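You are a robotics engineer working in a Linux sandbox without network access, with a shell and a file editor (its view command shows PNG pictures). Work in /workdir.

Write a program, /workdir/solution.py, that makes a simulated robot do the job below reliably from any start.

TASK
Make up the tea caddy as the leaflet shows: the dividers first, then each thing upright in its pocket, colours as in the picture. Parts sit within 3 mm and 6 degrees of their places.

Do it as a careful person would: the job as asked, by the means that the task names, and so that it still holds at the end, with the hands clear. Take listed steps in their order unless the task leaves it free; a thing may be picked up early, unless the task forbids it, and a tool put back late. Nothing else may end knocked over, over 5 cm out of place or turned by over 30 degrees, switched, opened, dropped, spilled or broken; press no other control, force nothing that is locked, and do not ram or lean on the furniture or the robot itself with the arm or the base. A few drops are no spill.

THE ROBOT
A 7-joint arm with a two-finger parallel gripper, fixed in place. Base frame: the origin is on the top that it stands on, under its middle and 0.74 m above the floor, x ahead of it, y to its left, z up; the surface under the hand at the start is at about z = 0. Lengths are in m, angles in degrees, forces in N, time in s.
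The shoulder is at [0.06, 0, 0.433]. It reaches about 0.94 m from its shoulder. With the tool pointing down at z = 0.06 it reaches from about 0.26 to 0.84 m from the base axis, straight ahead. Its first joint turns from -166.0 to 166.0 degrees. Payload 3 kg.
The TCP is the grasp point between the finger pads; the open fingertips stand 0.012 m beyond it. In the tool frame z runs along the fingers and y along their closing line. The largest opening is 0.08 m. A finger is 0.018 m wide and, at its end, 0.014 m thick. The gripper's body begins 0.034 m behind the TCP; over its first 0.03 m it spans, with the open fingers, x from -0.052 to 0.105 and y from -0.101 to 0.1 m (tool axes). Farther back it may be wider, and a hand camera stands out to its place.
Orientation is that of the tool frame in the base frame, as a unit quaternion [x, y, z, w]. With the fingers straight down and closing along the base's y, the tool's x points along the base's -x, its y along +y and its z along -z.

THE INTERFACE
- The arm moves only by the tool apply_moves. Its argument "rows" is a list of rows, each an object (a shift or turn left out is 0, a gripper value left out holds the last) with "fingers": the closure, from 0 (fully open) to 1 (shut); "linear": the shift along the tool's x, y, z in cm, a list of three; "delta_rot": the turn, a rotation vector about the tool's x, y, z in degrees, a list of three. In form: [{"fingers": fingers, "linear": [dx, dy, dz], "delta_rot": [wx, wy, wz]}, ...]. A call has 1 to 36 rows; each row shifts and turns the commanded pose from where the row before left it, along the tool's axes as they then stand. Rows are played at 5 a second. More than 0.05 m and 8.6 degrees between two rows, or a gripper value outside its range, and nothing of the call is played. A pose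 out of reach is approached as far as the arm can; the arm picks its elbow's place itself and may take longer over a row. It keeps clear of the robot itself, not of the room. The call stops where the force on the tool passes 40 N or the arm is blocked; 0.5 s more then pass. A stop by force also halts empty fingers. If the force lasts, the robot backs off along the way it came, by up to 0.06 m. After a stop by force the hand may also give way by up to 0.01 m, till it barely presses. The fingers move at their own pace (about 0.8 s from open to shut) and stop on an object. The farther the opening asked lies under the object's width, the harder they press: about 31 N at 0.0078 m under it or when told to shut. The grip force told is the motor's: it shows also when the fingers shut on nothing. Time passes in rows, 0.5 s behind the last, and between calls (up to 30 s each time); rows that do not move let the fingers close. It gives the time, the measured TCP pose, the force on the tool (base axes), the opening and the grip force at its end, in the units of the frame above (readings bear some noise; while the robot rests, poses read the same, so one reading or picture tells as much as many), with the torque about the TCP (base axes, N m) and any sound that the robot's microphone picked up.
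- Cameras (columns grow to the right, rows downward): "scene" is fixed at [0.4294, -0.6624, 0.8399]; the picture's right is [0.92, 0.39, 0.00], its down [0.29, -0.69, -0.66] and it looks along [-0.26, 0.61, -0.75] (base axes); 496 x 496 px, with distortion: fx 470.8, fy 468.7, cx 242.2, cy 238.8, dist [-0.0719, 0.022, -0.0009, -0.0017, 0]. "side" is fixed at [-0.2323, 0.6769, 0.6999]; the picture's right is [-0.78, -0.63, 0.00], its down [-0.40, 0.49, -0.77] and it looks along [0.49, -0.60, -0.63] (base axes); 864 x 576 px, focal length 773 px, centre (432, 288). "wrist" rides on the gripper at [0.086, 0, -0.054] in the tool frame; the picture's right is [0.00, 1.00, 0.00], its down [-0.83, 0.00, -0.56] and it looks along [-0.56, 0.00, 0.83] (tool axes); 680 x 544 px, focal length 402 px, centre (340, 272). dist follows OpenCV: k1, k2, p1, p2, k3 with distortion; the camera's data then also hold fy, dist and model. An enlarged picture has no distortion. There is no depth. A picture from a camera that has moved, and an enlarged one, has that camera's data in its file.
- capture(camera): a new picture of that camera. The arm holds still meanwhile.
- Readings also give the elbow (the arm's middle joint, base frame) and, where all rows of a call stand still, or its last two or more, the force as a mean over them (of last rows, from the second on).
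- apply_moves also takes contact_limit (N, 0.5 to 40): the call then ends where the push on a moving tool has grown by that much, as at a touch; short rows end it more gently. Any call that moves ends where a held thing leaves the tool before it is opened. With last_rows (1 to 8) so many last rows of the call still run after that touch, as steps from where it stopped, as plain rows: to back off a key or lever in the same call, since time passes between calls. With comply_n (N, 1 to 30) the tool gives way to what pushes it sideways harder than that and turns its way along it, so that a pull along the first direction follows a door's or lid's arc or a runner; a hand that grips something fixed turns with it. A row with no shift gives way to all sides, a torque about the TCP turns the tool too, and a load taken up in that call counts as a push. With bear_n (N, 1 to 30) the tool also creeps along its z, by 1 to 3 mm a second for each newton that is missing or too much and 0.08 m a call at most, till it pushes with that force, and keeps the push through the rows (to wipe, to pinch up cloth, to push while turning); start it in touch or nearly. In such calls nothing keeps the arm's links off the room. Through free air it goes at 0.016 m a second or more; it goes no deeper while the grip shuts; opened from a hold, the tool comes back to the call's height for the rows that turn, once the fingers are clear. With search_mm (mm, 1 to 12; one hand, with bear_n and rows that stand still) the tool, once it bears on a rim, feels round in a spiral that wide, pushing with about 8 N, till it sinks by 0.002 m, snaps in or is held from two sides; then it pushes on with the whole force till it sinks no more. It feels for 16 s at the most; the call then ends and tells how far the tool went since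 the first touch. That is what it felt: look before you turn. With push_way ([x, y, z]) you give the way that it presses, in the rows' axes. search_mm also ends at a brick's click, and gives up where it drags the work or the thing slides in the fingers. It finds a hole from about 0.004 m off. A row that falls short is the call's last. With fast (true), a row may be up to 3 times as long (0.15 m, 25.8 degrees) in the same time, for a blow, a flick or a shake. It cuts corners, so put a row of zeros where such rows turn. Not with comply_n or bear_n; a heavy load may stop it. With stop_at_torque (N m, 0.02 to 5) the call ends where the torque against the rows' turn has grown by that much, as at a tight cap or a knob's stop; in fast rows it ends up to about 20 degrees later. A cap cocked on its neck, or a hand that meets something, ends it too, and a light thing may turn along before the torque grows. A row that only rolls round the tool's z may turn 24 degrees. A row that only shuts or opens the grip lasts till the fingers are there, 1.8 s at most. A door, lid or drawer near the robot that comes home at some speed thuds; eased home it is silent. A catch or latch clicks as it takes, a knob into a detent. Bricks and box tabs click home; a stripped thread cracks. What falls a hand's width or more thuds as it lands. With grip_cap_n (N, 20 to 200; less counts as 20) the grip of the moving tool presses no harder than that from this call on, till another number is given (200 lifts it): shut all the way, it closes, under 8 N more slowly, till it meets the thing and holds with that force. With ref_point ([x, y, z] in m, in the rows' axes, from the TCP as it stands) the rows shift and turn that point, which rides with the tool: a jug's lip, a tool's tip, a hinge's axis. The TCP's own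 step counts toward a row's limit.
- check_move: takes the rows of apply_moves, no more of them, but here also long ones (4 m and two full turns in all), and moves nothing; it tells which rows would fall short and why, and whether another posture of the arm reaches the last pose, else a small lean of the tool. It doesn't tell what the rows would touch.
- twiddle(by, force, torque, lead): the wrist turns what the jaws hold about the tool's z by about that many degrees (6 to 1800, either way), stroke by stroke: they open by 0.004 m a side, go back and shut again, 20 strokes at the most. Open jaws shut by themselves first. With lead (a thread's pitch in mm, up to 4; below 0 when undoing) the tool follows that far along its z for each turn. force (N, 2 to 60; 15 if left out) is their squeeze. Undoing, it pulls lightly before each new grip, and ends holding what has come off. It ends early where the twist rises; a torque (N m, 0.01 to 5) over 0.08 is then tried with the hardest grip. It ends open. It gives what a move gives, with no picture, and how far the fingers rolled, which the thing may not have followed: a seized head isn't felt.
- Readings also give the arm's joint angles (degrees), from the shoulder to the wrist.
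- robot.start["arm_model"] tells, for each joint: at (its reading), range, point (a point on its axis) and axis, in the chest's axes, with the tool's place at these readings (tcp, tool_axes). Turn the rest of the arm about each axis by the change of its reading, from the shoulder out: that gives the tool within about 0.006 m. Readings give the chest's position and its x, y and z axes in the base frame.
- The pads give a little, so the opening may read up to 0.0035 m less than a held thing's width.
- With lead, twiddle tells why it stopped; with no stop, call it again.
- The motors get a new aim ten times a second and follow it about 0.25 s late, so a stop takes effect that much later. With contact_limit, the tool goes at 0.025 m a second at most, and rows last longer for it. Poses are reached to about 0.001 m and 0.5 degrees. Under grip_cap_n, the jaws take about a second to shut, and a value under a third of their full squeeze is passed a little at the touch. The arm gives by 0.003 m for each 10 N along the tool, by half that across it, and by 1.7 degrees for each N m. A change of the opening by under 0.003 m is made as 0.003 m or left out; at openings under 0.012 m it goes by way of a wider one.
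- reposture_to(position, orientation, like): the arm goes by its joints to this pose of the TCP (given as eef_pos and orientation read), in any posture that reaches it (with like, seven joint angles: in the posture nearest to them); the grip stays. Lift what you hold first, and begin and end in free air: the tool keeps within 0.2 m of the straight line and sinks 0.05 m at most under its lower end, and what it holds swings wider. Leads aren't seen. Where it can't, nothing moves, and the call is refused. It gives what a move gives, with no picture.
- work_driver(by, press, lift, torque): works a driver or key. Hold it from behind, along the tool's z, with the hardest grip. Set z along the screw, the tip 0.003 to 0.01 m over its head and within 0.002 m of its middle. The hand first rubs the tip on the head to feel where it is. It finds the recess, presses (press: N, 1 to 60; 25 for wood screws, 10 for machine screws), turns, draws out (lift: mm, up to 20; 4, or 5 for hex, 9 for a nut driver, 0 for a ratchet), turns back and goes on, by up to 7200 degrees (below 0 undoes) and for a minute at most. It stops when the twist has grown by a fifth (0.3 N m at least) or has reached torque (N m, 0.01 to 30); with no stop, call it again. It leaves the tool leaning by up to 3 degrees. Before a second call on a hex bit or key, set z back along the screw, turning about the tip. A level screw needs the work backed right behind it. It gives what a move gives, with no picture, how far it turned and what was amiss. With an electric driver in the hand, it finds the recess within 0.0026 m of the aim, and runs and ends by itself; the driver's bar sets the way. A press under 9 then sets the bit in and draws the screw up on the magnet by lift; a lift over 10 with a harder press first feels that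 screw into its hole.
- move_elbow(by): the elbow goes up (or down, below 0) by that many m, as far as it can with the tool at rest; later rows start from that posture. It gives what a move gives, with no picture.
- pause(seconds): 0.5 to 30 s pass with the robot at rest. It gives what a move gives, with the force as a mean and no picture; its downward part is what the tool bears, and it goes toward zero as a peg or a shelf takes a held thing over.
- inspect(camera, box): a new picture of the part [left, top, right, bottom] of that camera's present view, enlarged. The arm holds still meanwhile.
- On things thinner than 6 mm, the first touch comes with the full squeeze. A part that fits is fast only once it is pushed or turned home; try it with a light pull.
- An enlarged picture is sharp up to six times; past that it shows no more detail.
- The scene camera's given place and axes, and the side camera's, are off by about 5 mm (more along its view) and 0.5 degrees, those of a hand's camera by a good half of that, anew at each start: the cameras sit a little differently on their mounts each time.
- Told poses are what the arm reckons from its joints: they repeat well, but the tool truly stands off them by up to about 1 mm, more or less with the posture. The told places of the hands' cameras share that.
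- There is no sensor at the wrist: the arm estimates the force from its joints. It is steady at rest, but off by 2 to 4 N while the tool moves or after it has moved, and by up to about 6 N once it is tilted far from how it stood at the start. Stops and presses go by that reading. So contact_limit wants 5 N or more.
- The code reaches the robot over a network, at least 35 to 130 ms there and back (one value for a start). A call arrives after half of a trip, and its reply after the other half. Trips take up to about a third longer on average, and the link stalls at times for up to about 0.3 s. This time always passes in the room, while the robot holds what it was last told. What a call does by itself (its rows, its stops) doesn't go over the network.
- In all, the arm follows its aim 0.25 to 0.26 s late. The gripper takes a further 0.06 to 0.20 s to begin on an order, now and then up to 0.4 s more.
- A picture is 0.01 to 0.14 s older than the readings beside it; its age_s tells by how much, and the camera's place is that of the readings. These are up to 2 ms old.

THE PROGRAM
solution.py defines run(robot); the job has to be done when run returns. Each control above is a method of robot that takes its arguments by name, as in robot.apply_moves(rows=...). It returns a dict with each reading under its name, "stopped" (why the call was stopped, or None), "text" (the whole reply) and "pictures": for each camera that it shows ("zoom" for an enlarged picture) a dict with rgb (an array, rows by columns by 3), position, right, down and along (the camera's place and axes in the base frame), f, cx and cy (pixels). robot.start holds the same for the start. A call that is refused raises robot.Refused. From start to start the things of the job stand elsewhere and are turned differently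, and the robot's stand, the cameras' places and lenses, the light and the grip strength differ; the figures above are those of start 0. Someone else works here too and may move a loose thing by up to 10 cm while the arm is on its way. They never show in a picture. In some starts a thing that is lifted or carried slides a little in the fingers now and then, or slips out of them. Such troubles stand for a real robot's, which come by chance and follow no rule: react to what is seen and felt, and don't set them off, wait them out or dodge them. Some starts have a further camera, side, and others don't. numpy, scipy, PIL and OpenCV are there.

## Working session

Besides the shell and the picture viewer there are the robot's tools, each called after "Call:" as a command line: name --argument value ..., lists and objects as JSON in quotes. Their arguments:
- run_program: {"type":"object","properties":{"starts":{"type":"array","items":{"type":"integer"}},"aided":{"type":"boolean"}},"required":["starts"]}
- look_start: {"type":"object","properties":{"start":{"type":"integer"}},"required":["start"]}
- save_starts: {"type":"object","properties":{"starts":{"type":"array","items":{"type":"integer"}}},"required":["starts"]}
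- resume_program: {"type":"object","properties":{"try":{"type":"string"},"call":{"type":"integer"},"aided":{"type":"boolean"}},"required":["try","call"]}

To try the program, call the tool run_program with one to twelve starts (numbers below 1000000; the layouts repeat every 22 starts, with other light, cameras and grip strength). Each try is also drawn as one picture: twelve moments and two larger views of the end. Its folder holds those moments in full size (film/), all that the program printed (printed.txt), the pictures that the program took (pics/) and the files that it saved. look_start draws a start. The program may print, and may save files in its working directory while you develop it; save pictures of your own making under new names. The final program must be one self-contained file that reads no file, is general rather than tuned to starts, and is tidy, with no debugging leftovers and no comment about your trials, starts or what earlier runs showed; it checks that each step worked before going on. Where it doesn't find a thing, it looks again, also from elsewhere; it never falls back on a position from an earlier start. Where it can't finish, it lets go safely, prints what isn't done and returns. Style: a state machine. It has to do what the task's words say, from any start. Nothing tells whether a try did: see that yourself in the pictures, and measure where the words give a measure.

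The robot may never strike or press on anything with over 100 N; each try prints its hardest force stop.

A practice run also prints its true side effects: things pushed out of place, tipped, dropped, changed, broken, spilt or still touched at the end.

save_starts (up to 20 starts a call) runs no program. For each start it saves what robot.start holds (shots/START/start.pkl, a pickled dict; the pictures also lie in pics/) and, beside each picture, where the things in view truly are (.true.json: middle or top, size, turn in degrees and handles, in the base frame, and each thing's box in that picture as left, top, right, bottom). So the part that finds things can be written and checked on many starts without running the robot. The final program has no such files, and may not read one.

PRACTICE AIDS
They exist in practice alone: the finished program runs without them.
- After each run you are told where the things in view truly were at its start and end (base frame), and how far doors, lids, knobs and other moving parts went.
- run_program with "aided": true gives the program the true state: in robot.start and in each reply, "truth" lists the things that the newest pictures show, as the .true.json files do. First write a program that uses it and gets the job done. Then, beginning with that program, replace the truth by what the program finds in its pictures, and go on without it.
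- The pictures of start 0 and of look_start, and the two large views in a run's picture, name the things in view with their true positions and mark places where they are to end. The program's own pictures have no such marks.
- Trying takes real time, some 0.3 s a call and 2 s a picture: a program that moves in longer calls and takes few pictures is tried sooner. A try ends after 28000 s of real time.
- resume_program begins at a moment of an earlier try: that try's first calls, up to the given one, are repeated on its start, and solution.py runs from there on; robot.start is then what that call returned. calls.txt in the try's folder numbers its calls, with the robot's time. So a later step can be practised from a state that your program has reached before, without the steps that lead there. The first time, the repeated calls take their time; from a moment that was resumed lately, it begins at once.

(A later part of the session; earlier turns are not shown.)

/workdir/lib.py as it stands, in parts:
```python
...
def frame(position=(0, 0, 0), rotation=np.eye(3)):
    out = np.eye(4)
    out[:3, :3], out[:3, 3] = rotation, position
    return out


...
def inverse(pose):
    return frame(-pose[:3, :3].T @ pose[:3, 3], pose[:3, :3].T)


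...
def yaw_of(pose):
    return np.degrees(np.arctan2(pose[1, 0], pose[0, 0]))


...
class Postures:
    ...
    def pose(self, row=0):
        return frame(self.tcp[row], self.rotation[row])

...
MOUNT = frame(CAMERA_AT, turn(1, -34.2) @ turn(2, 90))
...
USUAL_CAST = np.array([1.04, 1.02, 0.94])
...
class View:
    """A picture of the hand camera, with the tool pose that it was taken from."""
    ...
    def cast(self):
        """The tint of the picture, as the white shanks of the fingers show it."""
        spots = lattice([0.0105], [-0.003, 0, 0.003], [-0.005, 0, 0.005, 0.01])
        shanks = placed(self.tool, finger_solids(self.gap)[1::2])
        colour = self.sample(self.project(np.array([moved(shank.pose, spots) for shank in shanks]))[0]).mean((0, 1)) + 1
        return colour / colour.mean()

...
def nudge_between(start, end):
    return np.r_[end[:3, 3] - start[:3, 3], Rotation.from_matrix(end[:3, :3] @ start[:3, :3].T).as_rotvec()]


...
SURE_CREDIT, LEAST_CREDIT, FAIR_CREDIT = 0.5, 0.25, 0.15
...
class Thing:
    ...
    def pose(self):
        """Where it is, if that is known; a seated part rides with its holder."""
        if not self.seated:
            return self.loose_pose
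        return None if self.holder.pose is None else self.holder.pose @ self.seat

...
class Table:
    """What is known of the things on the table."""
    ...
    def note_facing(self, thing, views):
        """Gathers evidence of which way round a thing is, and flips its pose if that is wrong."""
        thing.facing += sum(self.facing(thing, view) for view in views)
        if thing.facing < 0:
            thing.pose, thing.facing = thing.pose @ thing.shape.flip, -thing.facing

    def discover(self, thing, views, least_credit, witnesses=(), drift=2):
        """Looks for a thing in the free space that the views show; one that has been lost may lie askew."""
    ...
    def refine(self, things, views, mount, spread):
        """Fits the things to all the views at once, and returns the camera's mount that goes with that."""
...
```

```bash
cd /workdir && grep -n "CUP" src/20_shapes.py src/50_plan.py | head -30; tail -45 runs/037_start308/printed.txt | cut -c1-200 | grep -v '^ *$'; ls runs/036_start308/film runs/037_start308/film; python3 - <<'EOF'
import pickle
L=pickle.load(open('runs/037_start308/log.pkl','rb'))
for e in L[-32:]:
    print(e['pic'],e['call'],[(t['centre'],t['yaw'],t['tilt']) for t in e['truth'] if t['name']=='tea cup' and t['centre'][1]<-0.1])
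EOF
```

```text
src/20_shapes.py:281:CUP = (Shape((57, 57, 62), 0, bevel=0.5).ring(57, 62).ring(50.8, 62, hollow=True).barrel(57, 0, 61.5, taper=2)
src/50_plan.py:79:    CUP: grips([(0, 0, 60)], ALL_ROUND, LEANS, 55.5, 74, 64)
src/50_plan.py:85:HELD_WIDTHS = {POD: (30, 30), CARTON: (30, 47, 63), CUP: (55, 55)}
src/50_plan.py:90:    CUP: righting_grips(CUP, range(0, 360, 30), 55.5, 74, 74),
   plan left cup grip [ 0.  0. 65.] yaw 195 lean -0 cost 205 
APPROACH left cup #423 t=551 cpu=77 
   p146 left cup sup [0.72 0.71] len 413 moved [-0.02  0.33  1.05 -0.  ] err [0.38 1.63 0.58] yaw 0.00 tilt 0.06/0
   p147 left cup sup [0.72 0.72] len 383 moved [-0.07 -0.04 -0.32  0.  ] err [0.25 1.58 0.26] yaw 0.00 tilt 0.15/0
GRASP left cup #429 t=566 cpu=78 
   p149 held sup [0.73 0.73] gap 55.8 d [-0.18 -0.33 -0.26 -0.22 -0.1  -0.22] err [0.28 2.09 0.27] yaw 0.00 tilt 0.27/0
   p150 held sup [0.71 0.72] gap 55.8 d [-0.08 -0.32 -0.26 -0.15 -0.09 -0.22] err [1.15 2.2  0.21] yaw 0.00 tilt 0.24/0
CARRY left cup #435 t=571 cpu=78 
ALIGN left cup #437 t=575 cpu=78 
   p151 held sup [0.68 0.69] gap 55.8 d [-0.15 -0.38 -0.34 -0.05 -0.14 -0.22] err [0.29 1.81 0.43] yaw 0.00 tilt 0.14/0
   p151 caddy sup [0.47 0.47] len 2008 moved [-0.2   0.04  0.59  0.09] err [ 0.42  1.   -0.01] yaw -0.08 tilt 0.13/0
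   p152 held sup [0.54 0.56 0.16 0.19 0.42 0.46 0.12 0.14] gap 55.8 d [-0.16 -0.41 -0.34 -0.08 -0.15 -0.22] err [ 0.5   1.49 -0.07] yaw 0.00 tilt 0.14/0
   p152 caddy sup [0.54 0.54] len 1201 moved [-0.21 -0.21 -0.02 -0.07] err [ 0.21  0.84 -0.03] yaw -0.15 tilt 0.24/0
INSERT left cup #441 t=580 cpu=80 
   #446 apply_moves stopped: stopped in row 11: touch z=0.0748 F=[-0.9, 0.8, -0.8] gap=0.0558
   inserted [ 0.06 -0.1   0.7   0.18 -0.01 -0.02] F [-0.9, 0.8, -0.8]
RELEASE left cup #446 t=586 cpu=80 
   p155 left cup sup [0.6 0.6] len 367 moved [ 0.31  0.39  0.27 -0.  ] err [0.57 2.32 0.01] yaw 0.00 tilt 0.38/0
   p155 caddy sup [0.48 0.48] len 2052 moved [-0.    0.5  -0.64 -0.  ] err [ 0.21  1.27 -0.66] yaw -0.16 tilt 0.15/0
   seat [ 0.36 -0.09  0.    0.    0.    0.  ]
CHOOSE left cup #449 t=589 cpu=81 
   plan right cup grip [ 0.  0. 65.] yaw 165 lean 12 cost 307 
APPROACH right cup #449 t=589 cpu=88 
   p156 right cup sup [0.76 0.76] len 417 moved [-0.06  0.11  1.29  0.  ] err [0.45 0.93 0.76] yaw 0.00 tilt 0.11/0
   p157 right cup sup [0.71 0.72] len 420 moved [ 0.08  0.44 -0.17 -0.  ] err [0.53 1.37 0.6 ] yaw 0.00 tilt 0.09/0
GRASP right cup #455 t=606 cpu=88 
   p159 held sup [0.73 0.73] gap 55.2 d [-0.25 -0.02  0.44 -0.36  0.   -0.05] err [0.85 0.92 0.35] yaw 0.00 tilt 0.41/0
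   #460 apply_moves stopped: stopped in row 5: the held thing left the tool; the commanded pose is now the measured one z=0.1437 F=[-1.4, 0.0, -0.6] gap=0.0000
right cup: it did not come up
CHOOSE right cup #462 t=614 cpu=88 
FIND  #462 t=614 cpu=88 
CHOOSE  #504 t=670 cpu=105 
FIND  #504 t=670 cpu=105 
CHOOSE  #547 t=740 cpu=125 
INSPECT  #547 t=740 cpu=125 
   p186 caddy sup [0.52 0.52] len 3613 moved [ 0.43 -0.53  0.37  0.13] err [ 0.57  0.74 -0.29] yaw -0.03 tilt 0.11/0
   p187 caddy sup [0.56 0.56] len 3386 moved [ 0.07 -0.25  0.06  0.07] err [ 0.71  0.51 -0.24] yaw 0.04 tilt 0.15/0
   p188 caddy sup [0.57 0.57] len 3454 moved [-0.34  0.11 -0.21 -0.07] err [ 0.33  0.62 -0.44] yaw -0.03 tilt 0.02/0
RETIRE  #556 t=761 cpu=126 
Not in place: right cup
FINAL BAD right cup 184.3 mm 0 deg tilt 0 worst 184.3
END calls 556 pics 188 t=761 cpu=126
runs/036_start308/film:
00_0s.png
01_26s.png
02_79s.png
03_103s.png
04_152s.png
05_189s.png
06_262s.png
07_326s.png
08_451s.png
09_558s.png
10_725s.png
11_791s.png

runs/037_start308/film:
00_0s.png
01_26s.png
02_79s.png
03_104s.png
04_133s.png
05_188s.png
06_234s.png
07_325s.png
08_403s.png
09_499s.png
10_690s.png
11_761s.png
156 453 [([0.273, -0.26, 0.035], -90.0, 0)]
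157 455 [([0.273, -0.26, 0.035], -90.0, 0)]
159 459 [([0.273, -0.259, 0.035], -90.0, 0)]
160 466 [([0.263, -0.285, 0.042], -89.0, 40)]
161 469 [([0.263, -0.285, 0.042], -89.0, 40)]
162 472 [([0.263, -0.285, 0.042], -89.0, 40)]
163 476 [([0.263, -0.285, 0.042], -89.0, 40)]
164 479 [([0.263, -0.285, 0.042], -89.0, 40)]
165 483 [([0.263, -0.285, 0.042], -89.0, 40)]
166 486 [([0.263, -0.285, 0.042], -89.0, 40)]
167 489 [([0.263, -0.285, 0.042], -89.0, 40)]
168 492 [([0.263, -0.285, 0.042], -89.0, 40)]
169 495 [([0.263, -0.285, 0.042], -89.0, 40)]
170 498 [([0.263, -0.285, 0.042], -89.0, 40)]
171 501 [([0.263, -0.285, 0.042], -89.0, 40)]
172 504 [([0.263, -0.285, 0.042], -89.0, 40)]
173 508 [([0.263, -0.285, 0.042], -89.0, 40)]
174 511 [([0.263, -0.285, 0.042], -89.0, 40)]
175 515 [([0.263, -0.285, 0.042], -89.0, 40)]
176 519 [([0.263, -0.285, 0.042], -89.0, 40)]
177 522 [([0.263, -0.285, 0.042], -89.0, 40)]
178 526 [([0.263, -0.285, 0.042], -89.0, 40)]
179 529 [([0.263, -0.285, 0.042], -89.0, 40)]
180 532 [([0.263, -0.285, 0.042], -89.0, 40)]
181 535 [([0.263, -0.285, 0.042], -89.0, 40)]
182 538 [([0.263, -0.285, 0.042], -89.0, 40)]
183 541 [([0.263, -0.285, 0.042], -89.0, 40)]
184 544 [([0.263, -0.285, 0.042], -89.0, 40)]
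185 547 [([0.263, -0.285, 0.042], -89.0, 40)]
186 550 [([0.263, -0.285, 0.042], -89.0, 40)]
187 553 [([0.263, -0.285, 0.042], -89.0, 40)]
188 556 [([0.263, -0.285, 0.042], -89.0, 40)]
```

View /workdir/runs/036_start308/film.png

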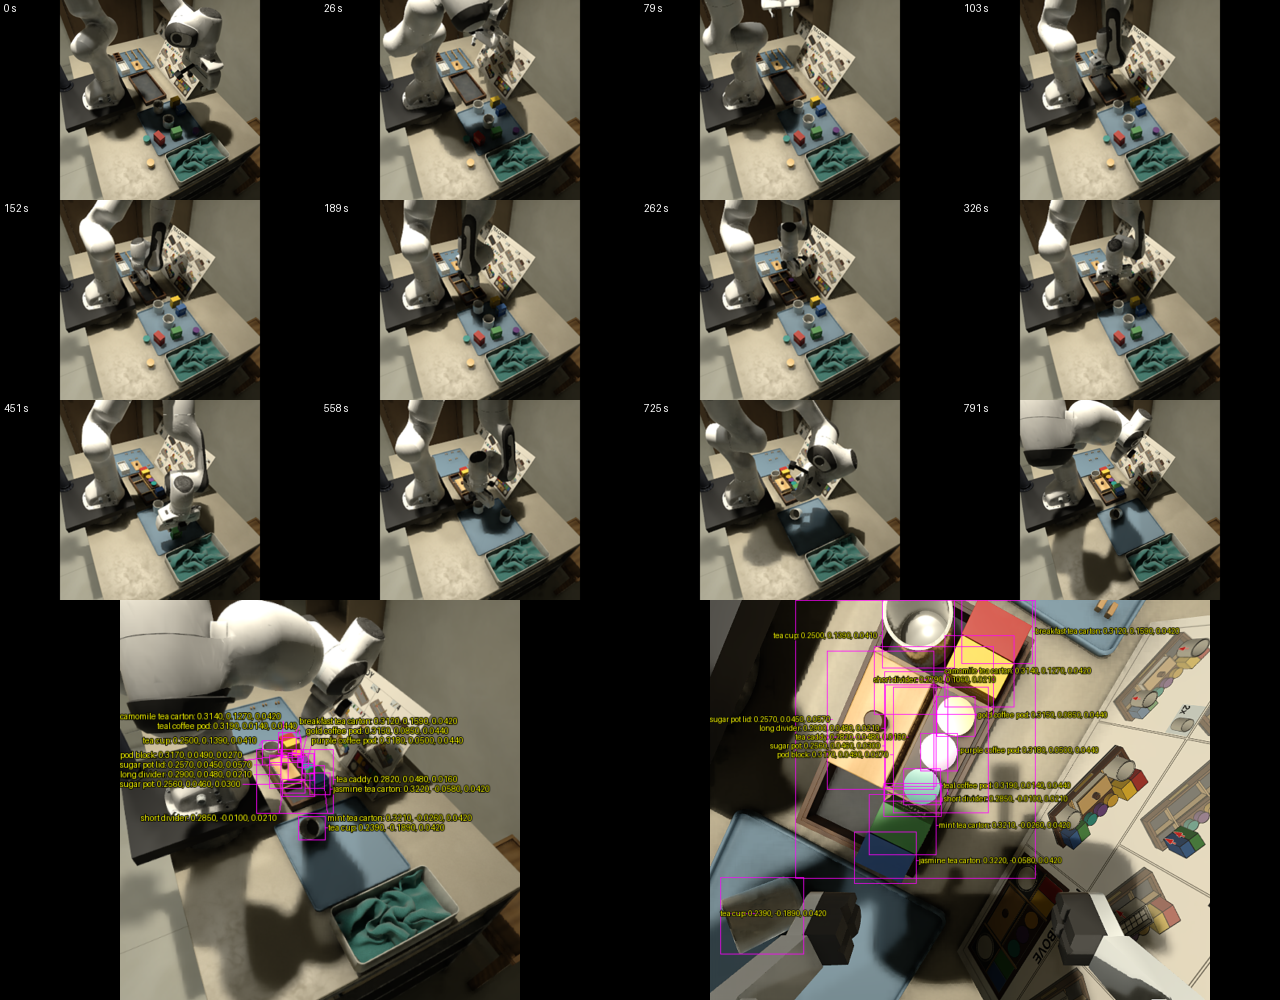

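```bash
cd /workdir && cat src/20_shapes.py | sed -n 1,286p
```

```text
# ------------------------------------------------------------------ shapes

class Colour(NamedTuple):
    hue: float
    spread: float
    least_saturation: float
    most_saturation: float = 1.0

    def matches(self, hsv):
        return ((np.abs(wrapped(hsv[..., 0] - self.hue)) <= self.spread)
                & (hsv[..., 1] >= self.least_saturation) & (hsv[..., 1] <= self.most_saturation))


RED, YELLOW, GOLD = Colour(3, 14, 0.3), Colour(47, 13, 0.35), Colour(41, 13, 0.25)
GREEN, TEAL, BLUE, PURPLE = Colour(116, 25, 0.2), Colour(168, 22, 0.18), Colour(220, 13, 0.25), Colour(290, 35, 0.07)
BROWN, BAMBOO, WHITE, ANY = Colour(23, 15, 0.1), Colour(40, 10.5, 0.17), Colour(0, 180, 0, 0.35), Colour(0, 180, 0)

EDGE = np.dtype([("point", float, 3), ("tangent", float, 3), ("normals", float, (2, 3)), ("colour", float, 4),
                 ("length", float), ("bevel", float), ("trust", float), ("concave", bool), ("outline", bool)])
CREASE_TRUST = 0.35


def rectangle(length, width):
    return np.array([(-1, -1), (1, -1), (1, 1), (-1, 1)]) * (length / 2, width / 2)


def placed_edges(pose, edges):
    edges["point"] = moved(pose, edges["point"])
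    edges["tangent"], edges["normals"] = edges["tangent"] @ pose[:3, :3].T, edges["normals"] @ pose[:3, :3].T
    return edges


class Shape:
    """The edges and the bulk of a thing, given in mm from the middle of its foot.

    It looks the same after a turn by its period; a round thing's period is 0.
    Its gaps are spots on an off-centre slot or notch, which tell how it faces;
    its prints are rows of spots on lettering, which tell which end is its top.
    It is tinted if the thing's colour shows up to its edges.
    """

    def __init__(self, size, period, bevel=0.0, face=None, tinted=True):
        self.size, self.period, self.bevel, self.tinted = np.array(size) * MM, period, bevel * MM, tinted
        self.corners = np.c_[rectangle(*size[:2]), np.zeros(4)] * MM
        upper = self.corners + (face or size[2]) * MM * Z
        self.sides = [upper[:2], upper[1:3]] if period else []
        self.edges = np.zeros(0, EDGE)
        self.barrels, self.solids = [], []
        self.gaps, self.gap_axis, self.prints = [], X, []
        self.stances = [(self, frame())]

    def add(self, points, tangents, first, second, length, trust=1.0, concave=False):
        """Points on an edge, with the outward normals of the two faces that meet there."""
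        edges = np.zeros(len(points), EDGE)
        edges["point"], edges["tangent"], edges["length"] = points * MM, tangents, length * MM
        edges["normals"][:, 0], edges["normals"][:, 1] = first, second
        edges["bevel"], edges["trust"], edges["concave"] = 0 if concave else self.bevel, trust, concave
        self.edges = np.r_[self.edges, edges]
        return self

    def line(self, start, end, first, second, step=4.0, concave=False):
        span = np.subtract(end, start)
        length = np.linalg.norm(span)
        count = max(3, round(length / step))
        shares = np.linspace(0, 1, count + 2)[1:-1]
        return self.add(start + np.outer(shares, span), span / length, first, second, length / count, 1.0, concave)

    def prism(self, corners, low, high, axes=np.eye(3), hollow=False):
        """A polygon, counterclockwise in the first two axes, drawn out along the third as a body or a cavity."""
        corners, way = np.asarray(corners, float), -1 if hollow else 1
        runs = unit(np.roll(corners, -1, 0) - corners)
        normals = way * runs[:, ::-1] * (1, -1) @ axes[:2]
        for index, corner in enumerate(corners @ axes[:2]):
            following = corners[(index + 1) % len(corners)] @ axes[:2]
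            for level, side in ((high, 1), (low, -1)):
                self.line(corner + level * axes[2], following + level * axes[2], normals[index], side * axes[2])
            self.line(corner + low * axes[2], corner + high * axes[2], normals[index - 1], normals[index],
                      concave=normals[index - 1] @ (following - corner) > 0)
        return self

    def ring(self, diameter, z, x=0.0, top=True, hollow=False, trust=1.0):
        count = round(np.pi * diameter / 3.5)
        turns = turn(2, np.arange(count) * 360 / count)
        return self.add(turns @ X * diameter / 2 + (x, 0, z), turns @ Y, turns @ (-X if hollow else X),
                        Z if top else -Z, np.pi * diameter / count, trust)

    def rounded(self, bevel):
        """Sets the radius of the edges that are added from here on."""
        self.bevel = bevel * MM
        return self

    def bulk(self, low, high):
        low, high = np.minimum(low, high) * MM, np.maximum(low, high) * MM
        self.solids.append(Solid(frame((low + high) / 2), (high - low) / 2))
        return self

    def box(self, length, width, foot, top):
        return self.prism(rectangle(length, width), foot, top).bulk((-length / 2, -width / 2, foot),
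                                                                    (length / 2, width / 2, top))

    def barrel(self, diameter, foot, top, trust=1.0, taper=0.0):
        """A cylinder whose diameter shrinks by the taper toward its foot."""
        heights = np.arange(foot + 3, top - 2, 4)
        radii = (diameter - taper * (top - heights) / (top - foot)) / 2
        self.barrels += [(radius * MM, height * MM, trust) for radius, height in zip(radii, heights)]
        half = np.array([diameter - taper / 2, diameter - taper / 2, top - foot]) / 2 * MM
        self.solids.append(Solid(frame((0, 0, (foot + top) / 2 * MM)), half, round=True))
        return self

    def walls(self, outer, inner, floor, top):
        """The bulk of an open box."""
        for side in (-0.5, 0.5):
            self.bulk((side * inner[0], -outer[1] / 2, 0), (side * outer[0], outer[1] / 2, top))
            self.bulk((-outer[0] / 2, side * inner[1], 0), (outer[0] / 2, side * outer[1], top))
        return self.bulk((-outer[0] / 2, -outer[1] / 2, 0), (outer[0] / 2, outer[1] / 2, floor))

    def heights(self, pose):
        """How high the corners of a box around it are, at a pose."""
        return moved(pose, np.vstack([self.corners, self.corners + self.size * Z]))[:, 2]

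    def rested(self, rotation):
        """The pose in which it is so turned and touches a level surface, with its middle over the origin."""
        middle = rotation @ (self.size * Z / 2)
        return frame((-middle[0], -middle[1], -self.heights(frame(rotation=rotation)).min()), rotation)

    def may_lie(self, tilt, spin=0):
        """Adds a stance that it may fall into, with a shape that shows how it then looks from above."""
        stance = self.rested(turn(1, tilt) @ turn(2, spin))
        size = np.abs(stance[:3, :3]) @ self.size / MM
        outline = Shape(size, self.period if tilt == 180 else 180, face=size[2] if self.period else size[2] / 2)
        edges = placed_edges(stance, self.edges_from(moved(inverse(stance), Z)))
        outline.edges = edges[edges["point"][:, 2] > 0.45 * outline.size[2]]
        self.stances.append((outline.bulk(size * (-0.45, -0.45, 0), size * (0.45, 0.45, 1)), stance))
        return self

    @property
    def flip(self):
        """The turn after which it looks nearly as before: round about if it has gaps, else end over end."""
        return flat(0, 0, 0, 180) if self.gaps else frame(self.size * Z, turn(1, 180))

    @cached_property
    def skin(self):
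        """Points just under the top faces, where the thing's colour shows best."""
        points = []
        for solid in self.solids[:4]:
            spots = lattice([-0.6, 0, 0.6], [-0.55, 0.55], [0.9]) if solid.round else lattice(
                [-0.9, -0.3, 0.3, 0.9], [-0.4, 0.4], [0.9])
            points.append(moved(solid.pose, spots[:, [1, 0, 2] if solid.half[1] > solid.half[0] else [0, 1, 2]]
                                * solid.half))
        points = np.vstack(points)
        return points if len(points) <= 16 else points[::2]

    def edges_from(self, eye):
        """The edges that face an eye, each where its bevel shows, and the outlines of the barrels."""
        sight = unit(eye - self.edges["point"])
        turned = np.einsum("nkj,nj->nk", self.edges["normals"], sight)
        edges, outward = self.edges.copy(), self.edges["normals"].sum(1)
        edges["outline"] = (turned.min(1) < 0) & ~edges["concave"]
        grazed = unit(np.cross(edges["tangent"], sight))
        grazed *= np.sign((grazed * outward).sum(1, keepdims=True))
        shown = np.where(edges["outline"][:, None], grazed, unit(outward))
        edges["point"] += edges["bevel"][:, None] * (shown - outward)
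        edges["trust"] = np.minimum(edges["trust"] * np.where(edges["outline"], 1, CREASE_TRUST), 1)
        found = [edges[np.where(edges["outline"], turned.max(1) > 0, turned.min(1) > 0.04)]]
        away, azimuth = np.hypot(*eye[:2]), np.arctan2(eye[1], eye[0])
        for (radius, height, trust), side in product(self.barrels, (-1, 1)):
            if away > 1.3 * radius:
                outward = turn(2, np.degrees(azimuth + side * np.arccos(radius / away))) @ X
                found.append(np.array([(radius * outward + height * Z, Z, (outward, outward), ANY,
                                        4 * MM, 0, trust, False, True)], EDGE))
        return np.concatenate(found)


@dataclass
class Model:
    """A coloured shape, with the models that ride on it and their poses in its frame.

    Its edges are too dark to use up to the height to which it is sunk.
    """
    shape: Shape
    colour: Colour
    riders: list = ()
    sunk: float = -np.inf

    @property
    def solids(self):
        return self.shape.solids + [solid for rider, seat in self.riders for solid in placed(seat, rider.solids)]

    def edges_from(self, eye):
        own = self.shape.edges_from(eye)
        own["colour"] = self.colour if self.shape.tinted else ANY
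        return np.concatenate([own[own["point"][:, 2] > self.sunk]] + [
            placed_edges(seat, rider.edges_from(moved(inverse(seat), eye))) for rider, seat in self.riders])


SLOT_X, SLOT_Y, SLOT_WIDTH, SLOT_DEPTH = 58.0, 7.5, 6.0, 4.0
FLOOR, RIM = 10.0, 32.0
HOLE_PITCH, HOLE_FLOOR = 35.5, 18.0
LID_PLUG = 7.0


def slotted(start, end, middles, depth):
    """The corners along one side of a polygon, with slots that go so deep to its right."""
    start, along = np.array(start, float), unit(np.subtract(end, start))
    corners, halfway, right = [start], (start + end) / 2, along[::-1] * (1, -1)
    for middle in middles:
        for run, out in ((-0.5, 0), (-0.5, 1), (0.5, 1), (0.5, 0)):
            corners.append(halfway + (middle + run * SLOT_WIDTH) * along + out * depth * right)
    return corners


def caddy_shape():
    """Its x runs to the right and its y to the back, seen from the brass plate."""
    shape = Shape((268, 137, RIM), 360, bevel=0.3).prism(rectangle(268, 137), FLOOR - 1, RIM)
    inner, slots = rectangle(250, 119), ((-SLOT_X, SLOT_X), (SLOT_Y,), (-SLOT_X, SLOT_X), (-SLOT_Y,))
    shape.prism([corner for side in range(4) for corner in
                 slotted(inner[side], inner[(side + 1) % 4], slots[side], SLOT_DEPTH)], FLOOR, RIM, hollow=True)
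    shape.walls((268, 137), (250, 119), FLOOR, RIM)
    for side in (-1, 1):
        across = SLOT_Y + np.array([-1, 0, 1])
        shape.gaps += [lattice([side * 125.2], across, [17, 21, 25, 29]) * MM,
                       lattice(side * np.array([126.3, 127, 127.7]), across, [RIM]) * MM]
    shape.gap_axis = Y
    return shape


def divider_shape(length, notches_under=(), notches_over=()):
    shape, end = Shape((length, 5, 22), 360 if notches_under else 180, bevel=0.5), length / 2
    corners = (slotted((-end, 0), (end, 0), notches_under, -11) + [(end, 0)]
               + slotted((end, 22), (-end, 22), notches_over, -11) + [(-end, 22)])
    shape.prism(corners, -2.5, 2.5, np.array([X, Z, Y]))
    shape.edges["trust"][shape.edges["tangent"] @ Y > 0.9] /= CREASE_TRUST
    stops = [-end] + [x + side * SLOT_WIDTH / 2 for x in notches_under + notches_over for side in (-1, 1)] + [end]
    for index, (a, b) in enumerate(pairwise(stops)):
        low, high = (0, 22) if index % 2 == 0 else (11, 22) if notches_under else (0, 11)
        shape.bulk((a, -2.5, low), (b, 2.5, high))
    shape.gaps = [lattice(x + np.array([-1, 0, 1]), [y], [2.5, 4.5, 6.5, 8.5]) * MM
                  for x in notches_under for y in (-2.5, 2.5)]
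    return shape


def block_shape():
    shape = Shape((109.6, 48, 34), 180, bevel=0.2).box(109.6, 48, 0, 34)
    for x in (-HOLE_PITCH, 0, HOLE_PITCH):
        shape.ring(32.2, 34, x, hollow=True)
    return shape


def carton_shape():
    shape = Shape((31, 48, 64), 180, bevel=0.4).box(31, 48, 0, 64).may_lie(90).may_lie(90, 90)
    for yaw, out, across in ((0, 15.5, 16), (90, 24, 10), (180, 15.5, 16), (270, 24, 10)):
        rows = lattice([out], np.arange(-across, across + 1), range(48, 56)).reshape(-1, 8, 3)
        shape.prints.append(moved(flat(0, 0, 0, yaw), rows * MM))
    return shape


def leaflet_shape():
    """A board that leans back by 30 degrees from its foot, on a stand."""
    corners = np.array([(-210, 0, 4), (210, 0, 4), (210, 150, 264), (-210, 150, 264)])
    shape, front = Shape((420, 195, 265), 360), turn(0, 60) @ Z
    for start, end in zip(corners, np.roll(corners, -1, 0)):
        outward = np.cross(unit(end - start), front)
        shape.line(start, end, unit(outward + 9 * front), unit(outward - 9 * front), 12)
    shape.sides = [corners[:2] * MM, corners[2:] * MM]
    shape.solids.append(Solid(frame((0, 0.101, 0.119), turn(0, 60)), (0.21, 0.15, 0.03)))
    return shape


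CADDY = caddy_shape()
LONG_DIVIDER = divider_shape(257, notches_over=(-SLOT_X, SLOT_X))
SHORT_DIVIDER = divider_shape(126, notches_under=(SLOT_Y,))
DIVIDERS = LONG_DIVIDER, SHORT_DIVIDER
BLOCK = block_shape()
POD = (Shape((34, 34, 32), 0, tinted=False).ring(33.7, 32).ring(26.4, 0, top=False)
       .barrel(30.8, 0, 30.5, trust=0.5).barrel(33.7, 30.5, 32).may_lie(90).may_lie(180))
CARTON = carton_shape()
POT = (Shape((108, 58, 40), 180, bevel=0.5).prism(rectangle(108, 57.8), 0, 40)
       .prism(rectangle(100, 50), 26, 40, hollow=True).walls((108, 58), (100, 50), 26, 40))
LID = (Shape((108, 58, 28), 180, bevel=0.5, face=11).box(108, 58, LID_PLUG, 11)
       .ring(15.8, 28, trust=0.5).barrel(17.8, 11, 27, trust=0.5))
CUP = (Shape((57, 57, 62), 0, bevel=0.5).ring(57, 62).ring(50.8, 62, hollow=True).barrel(57, 0, 61.5, taper=2)
       .rounded(6).ring(55, 0, top=False).may_lie(90))
LEAFLET = leaflet_shape()
TUB = Shape((260, 132, 63), 180, tinted=False).prism(rectangle(260, 132), 61, 62).bulk((-130, -66, 0), (130, 66, 62))
```

```bash
cd /workdir && cat src/50_plan.py; sed -n 110,289p src/30_vision.py
```

```text
# ---------------------------------------------------------------- planning

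TABLE = Solid(flat(0, 0, TRAY - 0.5), (3, 3, 0.5))
ROBOT = [STAND, MAST] + TRUNK
TALLEST_PART = 0.074
ROUTE_MARGIN = 0.018
CARRY_HEIGHT = 0.095
LIGHT_SQUEEZE, FULL_SQUEEZE = 20, 200
JOINT_WEIGHT = np.array([0.6, 0.8, 0.6, 0.6, 0.7, 0.7, 0.25])


@dataclass(eq=False)
class Grip:
    """A tool pose in a part's frame, with the openings and the greatest squeeze that go with it.

    The grip of a fallen part names the poses, in the frame of its target, in which it may be let go.
    """
    tool: np.ndarray
    ready: float
    asked: float
    held: float
    loose: float
    squeeze: float
    cost: float
    endings: list = None


def grips(spots, yaws, leans, held, ready, loose, asked=0.0, squeeze=FULL_SQUEEZE, cost=0.0):
    """Grips at spots of a part; places and openings in mm."""
    openings = np.array([ready, asked, held, loose]) * MM
    return [Grip(pointing_down(np.array(spot) * MM, yaw, lean), *openings, squeeze, cost + 4 * max(lean, -1.5 * lean))
            for spot in spots for yaw in yaws for lean in leans]


def righting_grips(shape, yaws, *openings, **options):
    """Grips that turn a part by a quarter, from its side onto its foot or from its top onto its side.

    It is let go on an edge, from which it rocks onto that face.
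    """
    found = []
    for grip, yaw, lean, (start, share) in product(grips([(0, 0, 0)], [0], [0], *openings, **options), yaws,
                                                   RIGHTING_LEANS, ((0, 0.65), (90, 0.3))):
        side, depth = np.sign(lean), shape.size[int(yaw % 180 == 90)]
        tilt = start + np.degrees(np.arctan2(depth, shape.size[2])) / 2
        tool = pointing_down(share * shape.size * Z, yaw, lean + side * start) @ inverse(PADS)
        tipped = shape.rested(turn(1, -side * tilt) @ turn(2, -yaw))
        found.append(replace(grip, tool=tool, endings=[flat(0, 0, 0, spin) @ tipped for spin in range(0, 360, 30)]))
    return found


def shifting_grips(shape, pose):
    """Shallow grips from above that carry a fallen part as it lies."""
    middle, found = moved(pose, shape.size * Z / 2), []
    level = middle[2] + 8 * MM if not shape.period else shape.heights(pose).max() + 3 * MM
    for axis, width in enumerate(HELD_WIDTHS[shape]):
        yaw = azimuth_of(pose[:3, axis])
        if abs(pose[2, axis]) < 0.75:
            found += grips([np.r_[middle[:2], level] / MM], (yaw - 90, yaw + 90), LEANS[:4], width,
                           width + 16, width + 16, width - 2.3 if shape is CARTON else 0, LIGHT_SQUEEZE)
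    return [replace(grip, tool=inverse(pose) @ grip.tool, endings=[frame()]) for grip in found]


ALL_ROUND, LENGTHWISE, CROSSWISE = range(0, 360, 15), (90, -90), (0, 180)
LEANS = (0, 12, -12, 24, -22, 34)
RIGHTING_LEANS = (84, 78, 72, 66, -42, -48, -54)
GRIPS = {
    LONG_DIVIDER: grips([(0, 0, 22)], CROSSWISE, LEANS, 4.2, 26, 18),
    SHORT_DIVIDER: grips([(-9, 0, 22)], CROSSWISE, LEANS, 4.2, 26, 18),
    BLOCK: grips([(0, 0, 36)], LENGTHWISE, LEANS[:3], 38.2, 56, 52)
    + grips([(0, 0, 37)], CROSSWISE, LEANS[:3], 47, 64, 56, cost=60),
    POD: grips([(0, 0, 32.2)], ALL_ROUND, LEANS + (45,), 32, 48, 42, squeeze=LIGHT_SQUEEZE)
    + grips([(0, 0, 36.7)], ALL_ROUND, LEANS, 32, 44, 42, squeeze=LIGHT_SQUEEZE, cost=100),
    CARTON: grips([(0, 0, 58)], CROSSWISE, LEANS, 47, 64, 56, asked=45)
    + grips([(0, 0, 65)], LENGTHWISE, LEANS, 30, 44, 38, asked=28, cost=120),
    POT: grips([(0, 0, 43)], LENGTHWISE, LEANS[:3], 73.6, 56, 62, asked=80)
    + grips([(52, 0, 43), (-52, 0, 43)], LENGTHWISE, LEANS[:3], 3.9, 20, 14, cost=200),
    LID: grips([(0, 0, 27)], ALL_ROUND, LEANS[:4], 17, 36, 28)
    + grips([(0, 0, 33)], ALL_ROUND, LEANS[:4], 17, 36, 28, cost=300),
    CUP: grips([(0, 0, 60)], ALL_ROUND, LEANS, 55.5, 74, 64)
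    + grips([(0, 0, 65)], ALL_ROUND, LEANS, 55.5, 70, 64, cost=40)
    + [grip for yaw in ALL_ROUND for side in (-1, 1)
       for grip in grips([turn(2, yaw) @ (0, side * 26.7, 62)], [yaw], LEANS[:4], 3, 20, 12, cost=200)],
    CADDY: grips([(0, 64, 32), (0, -64, 32)], CROSSWISE, LEANS, 8.8, 30, 24),
}
HELD_WIDTHS = {POD: (30, 30), CARTON: (30, 47, 63), CUP: (55, 55)}
RIGHTING_GRIPS = {
    POD: righting_grips(POD, range(0, 360, 30), 30, 46, 46, squeeze=LIGHT_SQUEEZE),
    CARTON: righting_grips(CARTON, CROSSWISE, 47, 64, 64, asked=45)
    + righting_grips(CARTON, LENGTHWISE, 30, 46, 46, asked=28),
    CUP: righting_grips(CUP, range(0, 360, 30), 55.5, 74, 74),
}


def joint_distance(a, b):
    return np.linalg.norm((a - b) * JOINT_WEIGHT, axis=-1)


def turns_of(shape, grip):
    """The poses, in the frame of its target, in which a part may be let go from a grip."""
    return grip.endings or [flat(0, 0, 0, yaw) for yaw in (range(0, 360, shape.period) if shape.period else ALL_ROUND)]


@cache
def finger_points(opening):
    return surface_points(finger_solids(opening), 4.5 * MM)


def hand_cost(pose, opening, obstacles, own):
    """What it costs to bring the hand straight down to a pose; infinite where it would touch something."""
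    near = [solid for solid in obstacles + ROBOT if solid.gap(pose[:3, 3]) < 0.22]
    fingers = least_gap(near + [TABLE], moved(pose, finger_points(opening))).min()
    body = moved(pose, HAND_BODY)
    body = least_gap(near + own + [TABLE], np.vstack([body, body + 0.04 * Z])).min()
    if fingers < 1.5 * MM or body < 4.5 * MM:
        return np.inf
    return 25 * max(7 - fingers / MM, 0) + 6 * max(20 - body / MM, 0)


@dataclass(eq=False)
class Station:
    """A tool pose with the pose above it, and the postures up there that can go down to it."""
    pose: np.ndarray
    above: np.ndarray
    postures: np.ndarray
    costs: np.ndarray

    def nearest(self, joints, count):
        """The best postures to go to from these joint angles, and what each costs."""
        costs = self.costs + joint_distance(self.postures, joints)
        order = np.argsort(costs)[:count]
        return self.postures[order], costs[order]


class Site:
    """The surroundings of one place where the hand is to work."""

    def __init__(self, obstacles, own, tall, foot):
        self.obstacles, self.own, self.tall = obstacles, own, tall
        self.rise = max(CARRY_HEIGHT - foot, 0.06)
        self.known = {}

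    def station(self, pose, opening):
        key = (opening, *pose.round(4).flat)
            self.known[key] = self.work_out(pose, opening)

    def work_out(self, pose, opening):
        cost = hand_cost(pose, opening, self.obstacles, self.own)
        if np.isinf(cost):
            return None
        above = shifted(pose, self.rise * Z)
        postures, costs = good_postures([above, pose], self.tall)
        return Station(pose, above, postures, costs + cost) if len(costs) else None


def best_transfer(shape, options, start, target, pick, put, joints):
    """The grip, station and postures that take a part from its start pose to its target most easily."""
    best = (np.inf, None)
    for grip in sorted(options, key=lambda option: option.cost):
        if grip.cost + 60 > best[0]:
            break
        first = pick.station(start @ grip.tool, grip.ready)
        if first is None:
            continue
        costs = grip.cost + first.costs + 0.2 * joint_distance(first.postures, joints)
        if costs.min() > best[0]:
            continue
        seconds = (put.station(target @ spin @ grip.tool, grip.loose) for spin in turns_of(shape, grip))
        for second in filter(None, seconds):
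            totals = costs + (joint_distance(first.postures[:, None], second.postures) + second.costs).min(1)
            if totals.min() < best[0]:
                best = (totals.min(), (grip, replace(first, costs=totals)))
    return best[1]


def route(start, goal, tall, load, most_tilt, attempt=0):
    """Postures to pass between two postures, such that the hand and its load stay clear; None if there are none."""
    points = np.vstack([HAND_OUTLINE, load])
    ends = Postures([start, goal])
    upright = ends.rotation[0].T @ Z
    least_up = min(np.cos(np.radians(most_tilt)), (ends.rotation[1] @ upright)[2] - 0.1)
    shares = np.linspace(0, 1, 14)

    def room(joints):
        arm = Postures(joints.reshape(-1, 7))
        world = arm.on_tool(points)
        gaps = np.minimum(least_gap(tall + ROBOT, world), world[..., 2] - TALLEST_PART).min(1)
        gaps = np.minimum(gaps, arm.link_gap(tall) + 0.008)
        return np.where((arm.rotation @ upright)[:, 2] > least_up, gaps, -1).reshape(joints.shape[:-1])

    def clear(first, last):
        gaps = room(np.atleast_2d(first)[:, None] + shares[:, None] * np.atleast_2d(last - first)[:, None])
        near_ends = np.minimum(gaps[:, :1] + 0.05 * shares, gaps[:, -1:] + 0.05 * (1 - shares)) - 2 * MM
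        return (gaps >= np.minimum(ROUTE_MARGIN, near_ends)).all(1)

    if attempt < 2 and clear(start, goal)[0]:
        return []
    random, leaving, arriving = np.random.default_rng(attempt), np.empty((0, 7)), np.empty((0, 7))
    for scatter in (6, 12, 20, 30):
        vias = start + random.uniform(0, 1, (120, 1)) * (goal - start)
        vias = vias + scatter * (random.normal(size=vias.shape) - (0, 0.5, 0, 0.3, 0, 0, 0))
        vias = vias[(Postures(vias).slack() > 3) & (room(vias) > ROUTE_MARGIN + 4 * MM)]
        vias = vias[np.argsort(joint_distance(start, vias) + joint_distance(vias, goal))][:50]
        if not len(vias):
            continue
        out, back = clear(start, vias), clear(vias, goal)
        if (out & back).any():
            return [vias[out & back][0]]
        leaving, arriving = np.vstack([leaving, vias[out][:3]]), np.vstack([arriving, vias[back][:3]])
    for via in leaving if len(arriving) else ():
        onward = arriving[clear(via, arriving)]
        if len(onward):
            return [via, onward[0]]
    return None


def looking_down(camera, yaw, lean):
    """The tool pose that has the camera at a place."""
    pose = pointing_down((0, 0, 0), yaw, lean)
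    return shifted(pose, np.asarray(camera) - pose[:3, :3] @ CAMERA_AT)


        seen = view.sees(points, placed(pose, model.solids) + list(others)) & (np.linalg.norm(plane, axis=1) > 0.3)
        self.edges, self.points, self.count = edges[seen], points[seen], seen.sum()
        if self.count < FEWEST_POINTS:
            return
        outward = self.edges["normals"].sum(1) @ pose[:3, :3].T
        plane = plane[seen] * np.where((plane[seen] * outward).sum(1, keepdims=True) < 0, -1, 1)
        self.pixels, depth = view.project(self.points)
        across = plane @ camera[:3, :2]
        self.scale = view.focal / depth
        self.slope = plane / np.linalg.norm(across, axis=1, keepdims=True) * self.scale[:, None]
        self.weights = self.edges["length"] * self.edges["trust"]
        softness = 0.25 * MM + np.where(self.edges["outline"], 0, 0.5 * self.edges["bevel"])
        self.error = np.hypot(0.7, softness * self.scale)
        self.read(view, Colour(*self.edges["colour"].T[..., None]), unit(across), reach)

    def read(self, view, colour, across, reach):
        """Finds the maxima of the contrast along the lines across the edge points, going outward."""
        millimetre = np.median(self.scale) * MM / self.STEP
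        strip = 3 + int(0.8 * millimetre)
        span = int(np.clip(reach / MM * millimetre, 6, 240))
        offsets = np.arange(-span - strip - 2, span + strip + 3) * self.STEP
        line = self.pixels[:, None] + offsets[:, None] * across[:, None]
        along = (across[:, ::-1] * (1, -1) * (0.35 * self.edges["length"] * self.scale)[:, None])[:, None]
        profile = sum(view.sample(line + share * along) for share in np.linspace(-1, 1, 7)) / 7
        profile = ndimage.gaussian_filter1d(profile, 1.0, axis=1)
        step = np.linalg.norm(np.gradient(vivid(profile), axis=1), axis=2) * 2
        alike = ndimage.uniform_filter1d(colour.matches(cv2.cvtColor(profile, cv2.COLOR_RGB2HSV)) * 1.0, strip, axis=1)
        inner, outer = (np.roll(alike, side * (2 + strip // 2), axis=1) for side in (1, -1))
        outline = self.edges["outline"][:, None]
        fitting = 0.2 + 0.8 * np.where(outline, inner, np.maximum(inner, outer))
        merit = step * fitting * (1 - 0.6 * outer * outline)
        rank = merit / np.maximum(ndimage.maximum_filter1d(merit, 11 + 2 * int(millimetre), axis=1), 1e-6)
        light = ndimage.uniform_filter1d(profile.mean(2), 9, axis=1)
        contrast = np.maximum(step - np.quantile(step, 0.3), 0) / (light + 14)
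        left, right = np.roll(step, 1, axis=1), np.roll(step, -1, axis=1)
        top = (step >= left) & (step > right)
        fraction = np.where(top, 0.5 * (left - right) / np.minimum(left - 2 * step + right, -1e-6), 0)
        inside = np.abs(offsets) <= span * self.STEP
        self.places = (offsets + self.STEP * fraction)[:, inside]
        self.worth = (top * fitting * rank ** 1.5 * contrast ** 2 / (contrast ** 2 + FAINT_EDGE ** 2))[:, inside]

    def lever(self, pivot):
        """How the edge points move across their edges when they are shifted, or turned about a pivot."""
        return np.hstack([self.slope, np.cross(self.points - pivot, self.slope)])

    def match(self, shifts, width):
        """For each edge point shifted so, the place of the picture's edge that suits it best and how well it does."""
        merit = self.worth * np.exp(-0.5 * ((self.places - shifts[:, None]) / (width * self.error)[:, None]) ** 2)
        best = np.arange(self.count), merit.argmax(1)
        return self.places[best], merit[best]

    def shares(self, lever):
        """Weights for the edge points under which the few that alone fix a way of moving count too."""
        lever = lever / self.error[:, None]
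        normal = (lever.T * self.weights) @ lever
        leverage = self.weights * (lever * np.linalg.solve(normal + 0.01 * np.eye(6), lever.T).T).sum(1)
        return (self.weights / self.weights.sum() + leverage / leverage.sum()) / 2


def nudged(pose, six):
    """A pose shifted, and turned about its own origin, in the base axes."""
    return frame(pose[:3, 3] + six[:3], Rotation.from_rotvec(six[3:]).as_matrix() @ pose[:3, :3])


def nudge_between(start, end):
    return np.r_[end[:3, 3] - start[:3, 3], Rotation.from_matrix(end[:3, :3] @ start[:3, :3].T).as_rotvec()]


def between(start, end, share):
    return nudged(start, nudge_between(start, end) * share)


def doubt(shift, rise, tilt, spin):
    """The covariance of a nudge, from its spreads in mm and degrees."""
    return np.diag(np.r_[np.array([shift, shift, rise]) * MM, np.radians([tilt, tilt, spin])] ** 2)


@dataclass
class Sighting:
    """A pose fitted to one picture, with the normal equations of a further nudge."""
    view: View
    pose: np.ndarray
    normal: np.ndarray
    moment: np.ndarray
    support: float
    length: float


def likely_nudges(trace, lever, root, shares):
    """Searches the three most doubtful ways that a shape may have moved for the best matches."""
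    _, sizes, ways = np.linalg.svd(lever @ root * np.sqrt(shares)[:, None], full_matrices=False)
    steps = np.maximum(3.5 * sizes[:3], 1)
    steps = np.ceil(steps * min(1, np.cbrt(3e5 / trace.count / steps.prod()))).astype(int)
    axes = [np.linspace(-2.8, 2.8, 2 * count + 1) for count in steps]
    grid = lattice(*axes)
    nudges = grid @ ways[:3] @ root.T
    blur = max(0.8, 1.3 * (sizes[:3] / steps).max(), np.median(trace.error) / 2) / trace.STEP
    evidence = np.minimum(ndimage.gaussian_filter1d(trace.worth, blur, axis=1) * blur * 2.5, 1).astype(np.float32)
    middle = evidence.shape[1] // 2
    index = np.clip((nudges @ lever.T / trace.STEP + middle + 0.5).astype(int), 0, 2 * middle)
    score = evidence[np.arange(trace.count), index] @ shares - SURPRISE * (grid ** 2).sum(1)
    peaks = score == ndimage.maximum_filter(score.reshape([len(axis) for axis in axes]), 3).ravel()
    peaks &= score > score.max() - 0.15
    return nudges[peaks][np.argsort(-score[peaks])[:6]]


def fit(view, model, guess, prior, others=()):
    """Fits a model to a picture, near a guess whose covariance is the prior."""
    root, stiffness, spread = np.linalg.cholesky(prior), np.linalg.inv(prior), np.sqrt(np.diag(prior))
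    nothing = Sighting(view, guess, np.zeros((6, 6)), np.zeros(6), 0.0, 0.0)

    def settled(pose, widths):
        trace = Trace(view, model, pose, others, 2.5 * MM)
        if trace.count < FEWEST_POINTS:
            return nothing
        lever, back, change = trace.lever(pose[:3, 3]), nudge_between(pose, guess), np.zeros(6)
        for width in widths:
            places, found = trace.match(lever @ change, width)
            weighted = lever.T * found * trace.weights / (4 * MM) / trace.error ** 2
            normal, moment = weighted @ lever, weighted @ places
            change = np.linalg.solve(normal + stiffness, moment + stiffness @ back)
        found = trace.match(lever @ change, 1)[1]
        overall = found @ trace.shares(lever @ root)
        level_axes = np.delete(pose[:3, :3], np.abs(pose[2, :3]).argmax(), 1)
        fixing = trace.weights[:, None] * (unit(trace.slope) @ level_axes) ** 2
        support = (overall + ((found @ fixing + 4 * MM * overall) / (fixing.sum(0) + 4 * MM)).min()) / 2
        return Sighting(view, nudged(pose, change), normal, moment - normal @ change, support, trace.weights.sum())

    def merit(sighting):
        change = nudge_between(guess, sighting.pose)
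        return sighting.support - SURPRISE * change @ stiffness @ change

    reach = 3 * (spread[:3].max() + spread[3:].max() * model.shape.size.max() / 2) + MM
    wide = Trace(view, model, guess, others, reach)
    if wide.count < FEWEST_POINTS:
        return nothing
    lever = wide.lever(guess[:3, 3])
    starts = likely_nudges(wide, lever, root, wide.shares(lever @ root))
    best = max((settled(nudged(guess, start), (2.6, 2, 1.5, 1.2, 1)) for start in starts), key=merit)
    return settled(best.pose, (1.3, 1, 1))


def carried_along(origin, pose):
    """How a pose is nudged when it rides on a frame that is nudged about an origin."""
    out = np.eye(6)
    out[:3, 3:] = np.cross(np.eye(3), pose[:3, 3] - origin).T
    return out


def doubt_in_hand(tool, pose, spreads):
    """The covariance of a nudge of a held thing, from spreads in mm and degrees about the pads' axes."""
    change = carried_along((tool @ PADS)[:3, 3], pose) @ np.kron(np.diag([MM, np.radians(1)]), tool[:3, :3]) * spreads
    return change @ change.T


def adjust(mount, sightings, poses, priors):
    """The camera's mount and the things' poses that agree best with the sightings of each thing."""
    views = list({id(s.view): s.view for group in sightings for s in group}.values())
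    blocks = [doubt(3, 5, 0.35, 0.35)] + list(priors) + [doubt(0.4, 0.4, 0.05, 0.05)] * len(views)
    stiffness = linalg.block_diag(*map(np.linalg.inv, blocks))
    change, terms = np.zeros(len(stiffness)), []
    for index, (group, pose) in enumerate(zip(sightings, poses)):
        for seen in group:
            camera, link = seen.view.camera, np.zeros((6, len(change)))
            link[:, :6] = -carried_along(camera[:3, 3], pose) @ np.kron(np.eye(2), camera[:3, :3])
            link[:, 6 + 6 * index:][:, :6] = np.eye(6)
            link[:, 6 + 6 * (len(poses) + views.index(seen.view)):][:, :6] = -carried_along(camera[:3, 3], pose)
            terms.append((seen, link, nudge_between(pose, seen.pose)))
    for tolerance in (1e6, 1000, 300, 100, 50, 50):
        normal, moment = stiffness.copy(), np.zeros(len(change))
        for seen, link, offset in terms:
            miss = link @ change - offset
            trust = 1 / (1 + miss @ seen.normal @ miss / tolerance)
            normal += trust * link.T @ seen.normal @ link
            moment += trust * link.T @ (seen.normal @ offset + seen.moment)
        change = np.linalg.solve(normal, moment)
    nudges = change.reshape(-1, 6)
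    return mount @ twist(nudges[0]), [nudged(pose, six) for pose, six in zip(poses, nudges[1:])]
```

```bash
cd /workdir && cat > replay.py <<'EOF'
# views from the saved pictures of any run
import glob, json, numpy as np
from PIL import Image
from lib import *
np.set_printoptions(precision=2, suppress=True, linewidth=200)
def views_of(run, first=1, last=None, gap=0.08, mount=None):
    out, casts = [], []
    for f in sorted(glob.glob(run + '/pics/*_wrist.png'))[first:last]:
        p = json.load(open(f[:-3] + 'json')); p['rgb'] = np.array(Image.open(f).convert('RGB'))
        axes = np.column_stack([p['right'], p['down'], p['along']])
        tool = frame(p['position'], Rotation.from_matrix(axes).as_matrix()) @ inverse(MOUNT)
        v = View(p, tool, gap, MOUNT if mount is None else mount); casts.append(v.cast()); v.image *= USUAL_CAST / np.mean(casts, 0); v.file = f
        out.append(v)
    return out
def survey(views):
    t = Table(); c = t.caddy; vs = views[:4]
    for th in (c, t.leaflet): print(th.name, t.discover(th, vs, SURE_CREDIT, drift=5), None if th.pose is None else (th.pose[:3,3]*1000, yaw_of(th.pose)))
    vs = views[:7]
    mount = t.refine([c], vs, MOUNT, 4); print('mount', nudge_between(MOUNT, mount) * np.array([1000] * 3 + [57.3] * 3))
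    t.discover(t.tub, vs, 0.1)
    found = [c] + [p for p in t.by_size if t.discover(p, vs, SURE_CREDIT)]
    mount = t.refine(found, vs, mount, 1.5); print('mount', nudge_between(MOUNT, mount) * np.array([1000] * 3 + [57.3] * 3))
    for th in found:
        if not th.facing_known: t.note_facing(th, vs)
    for th in t.things: print('  ', th.name, None if th.pose is None else th.pose[:3, 3] * 1000, '' if th.pose is None else '%.1f' % yaw_of(th.pose), 'facing %.1f' % th.facing if th.shape.gaps else '')
    for v in views: v.mount = mount
    return t, mount
EOF
python3 - <<'EOF'
from replay import *
V=views_of('runs/036_start307')
t,m=survey(V)
EOF
```

```text
caddy True (array([311.41, -80.54,  -3.94]), np.float64(45.63018260486536))
leaflet True (array([ 418.3 , -215.22,   -0.74]), np.float64(-133.6998458093096))
mount [ 2.63  1.61 -1.07  0.41  0.11  0.1 ]
mount [ 2.41  1.57 -0.71  0.38  0.08  0.14]
   caddy [309.84 -84.3   -1.25] 45.7 facing 15.8
   leaflet [ 418.3  -215.22   -0.74] -133.7 
   tub [ -62.68 -487.98   -3.75] -44.7 
   long divider None  
   left divider [552.32   1.53   2.81] 45.3 facing 0.4
   right divider [573.01 164.33   3.29] -134.7 facing 1.0
   pod block [514.12 218.53   3.17] 45.4 
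   purple pod [  -1.81 -289.56    2.15] -0.0 
   gold pod [  38.82 -380.72    1.98] 0.0 
   teal pod [ -46.93 -222.88    1.55] -0.0 
   red carton [ 131.99 -394.67    2.14] -135.0 
   yellow carton [ 222.07 -303.72    2.5 ] -134.7 
   blue carton [ 177.   -349.28    2.52] -134.8 
   green carton [  86.85 -440.06    1.57] 44.8 
   sugar pot [421.08 124.61   3.02] -134.6 
   lid [492.46  54.69   3.99] -134.8 
   left cup [ 159.25 -234.98    2.75] 0.0 
   right cup [  88.12 -329.46    2.69] 0.0 
```

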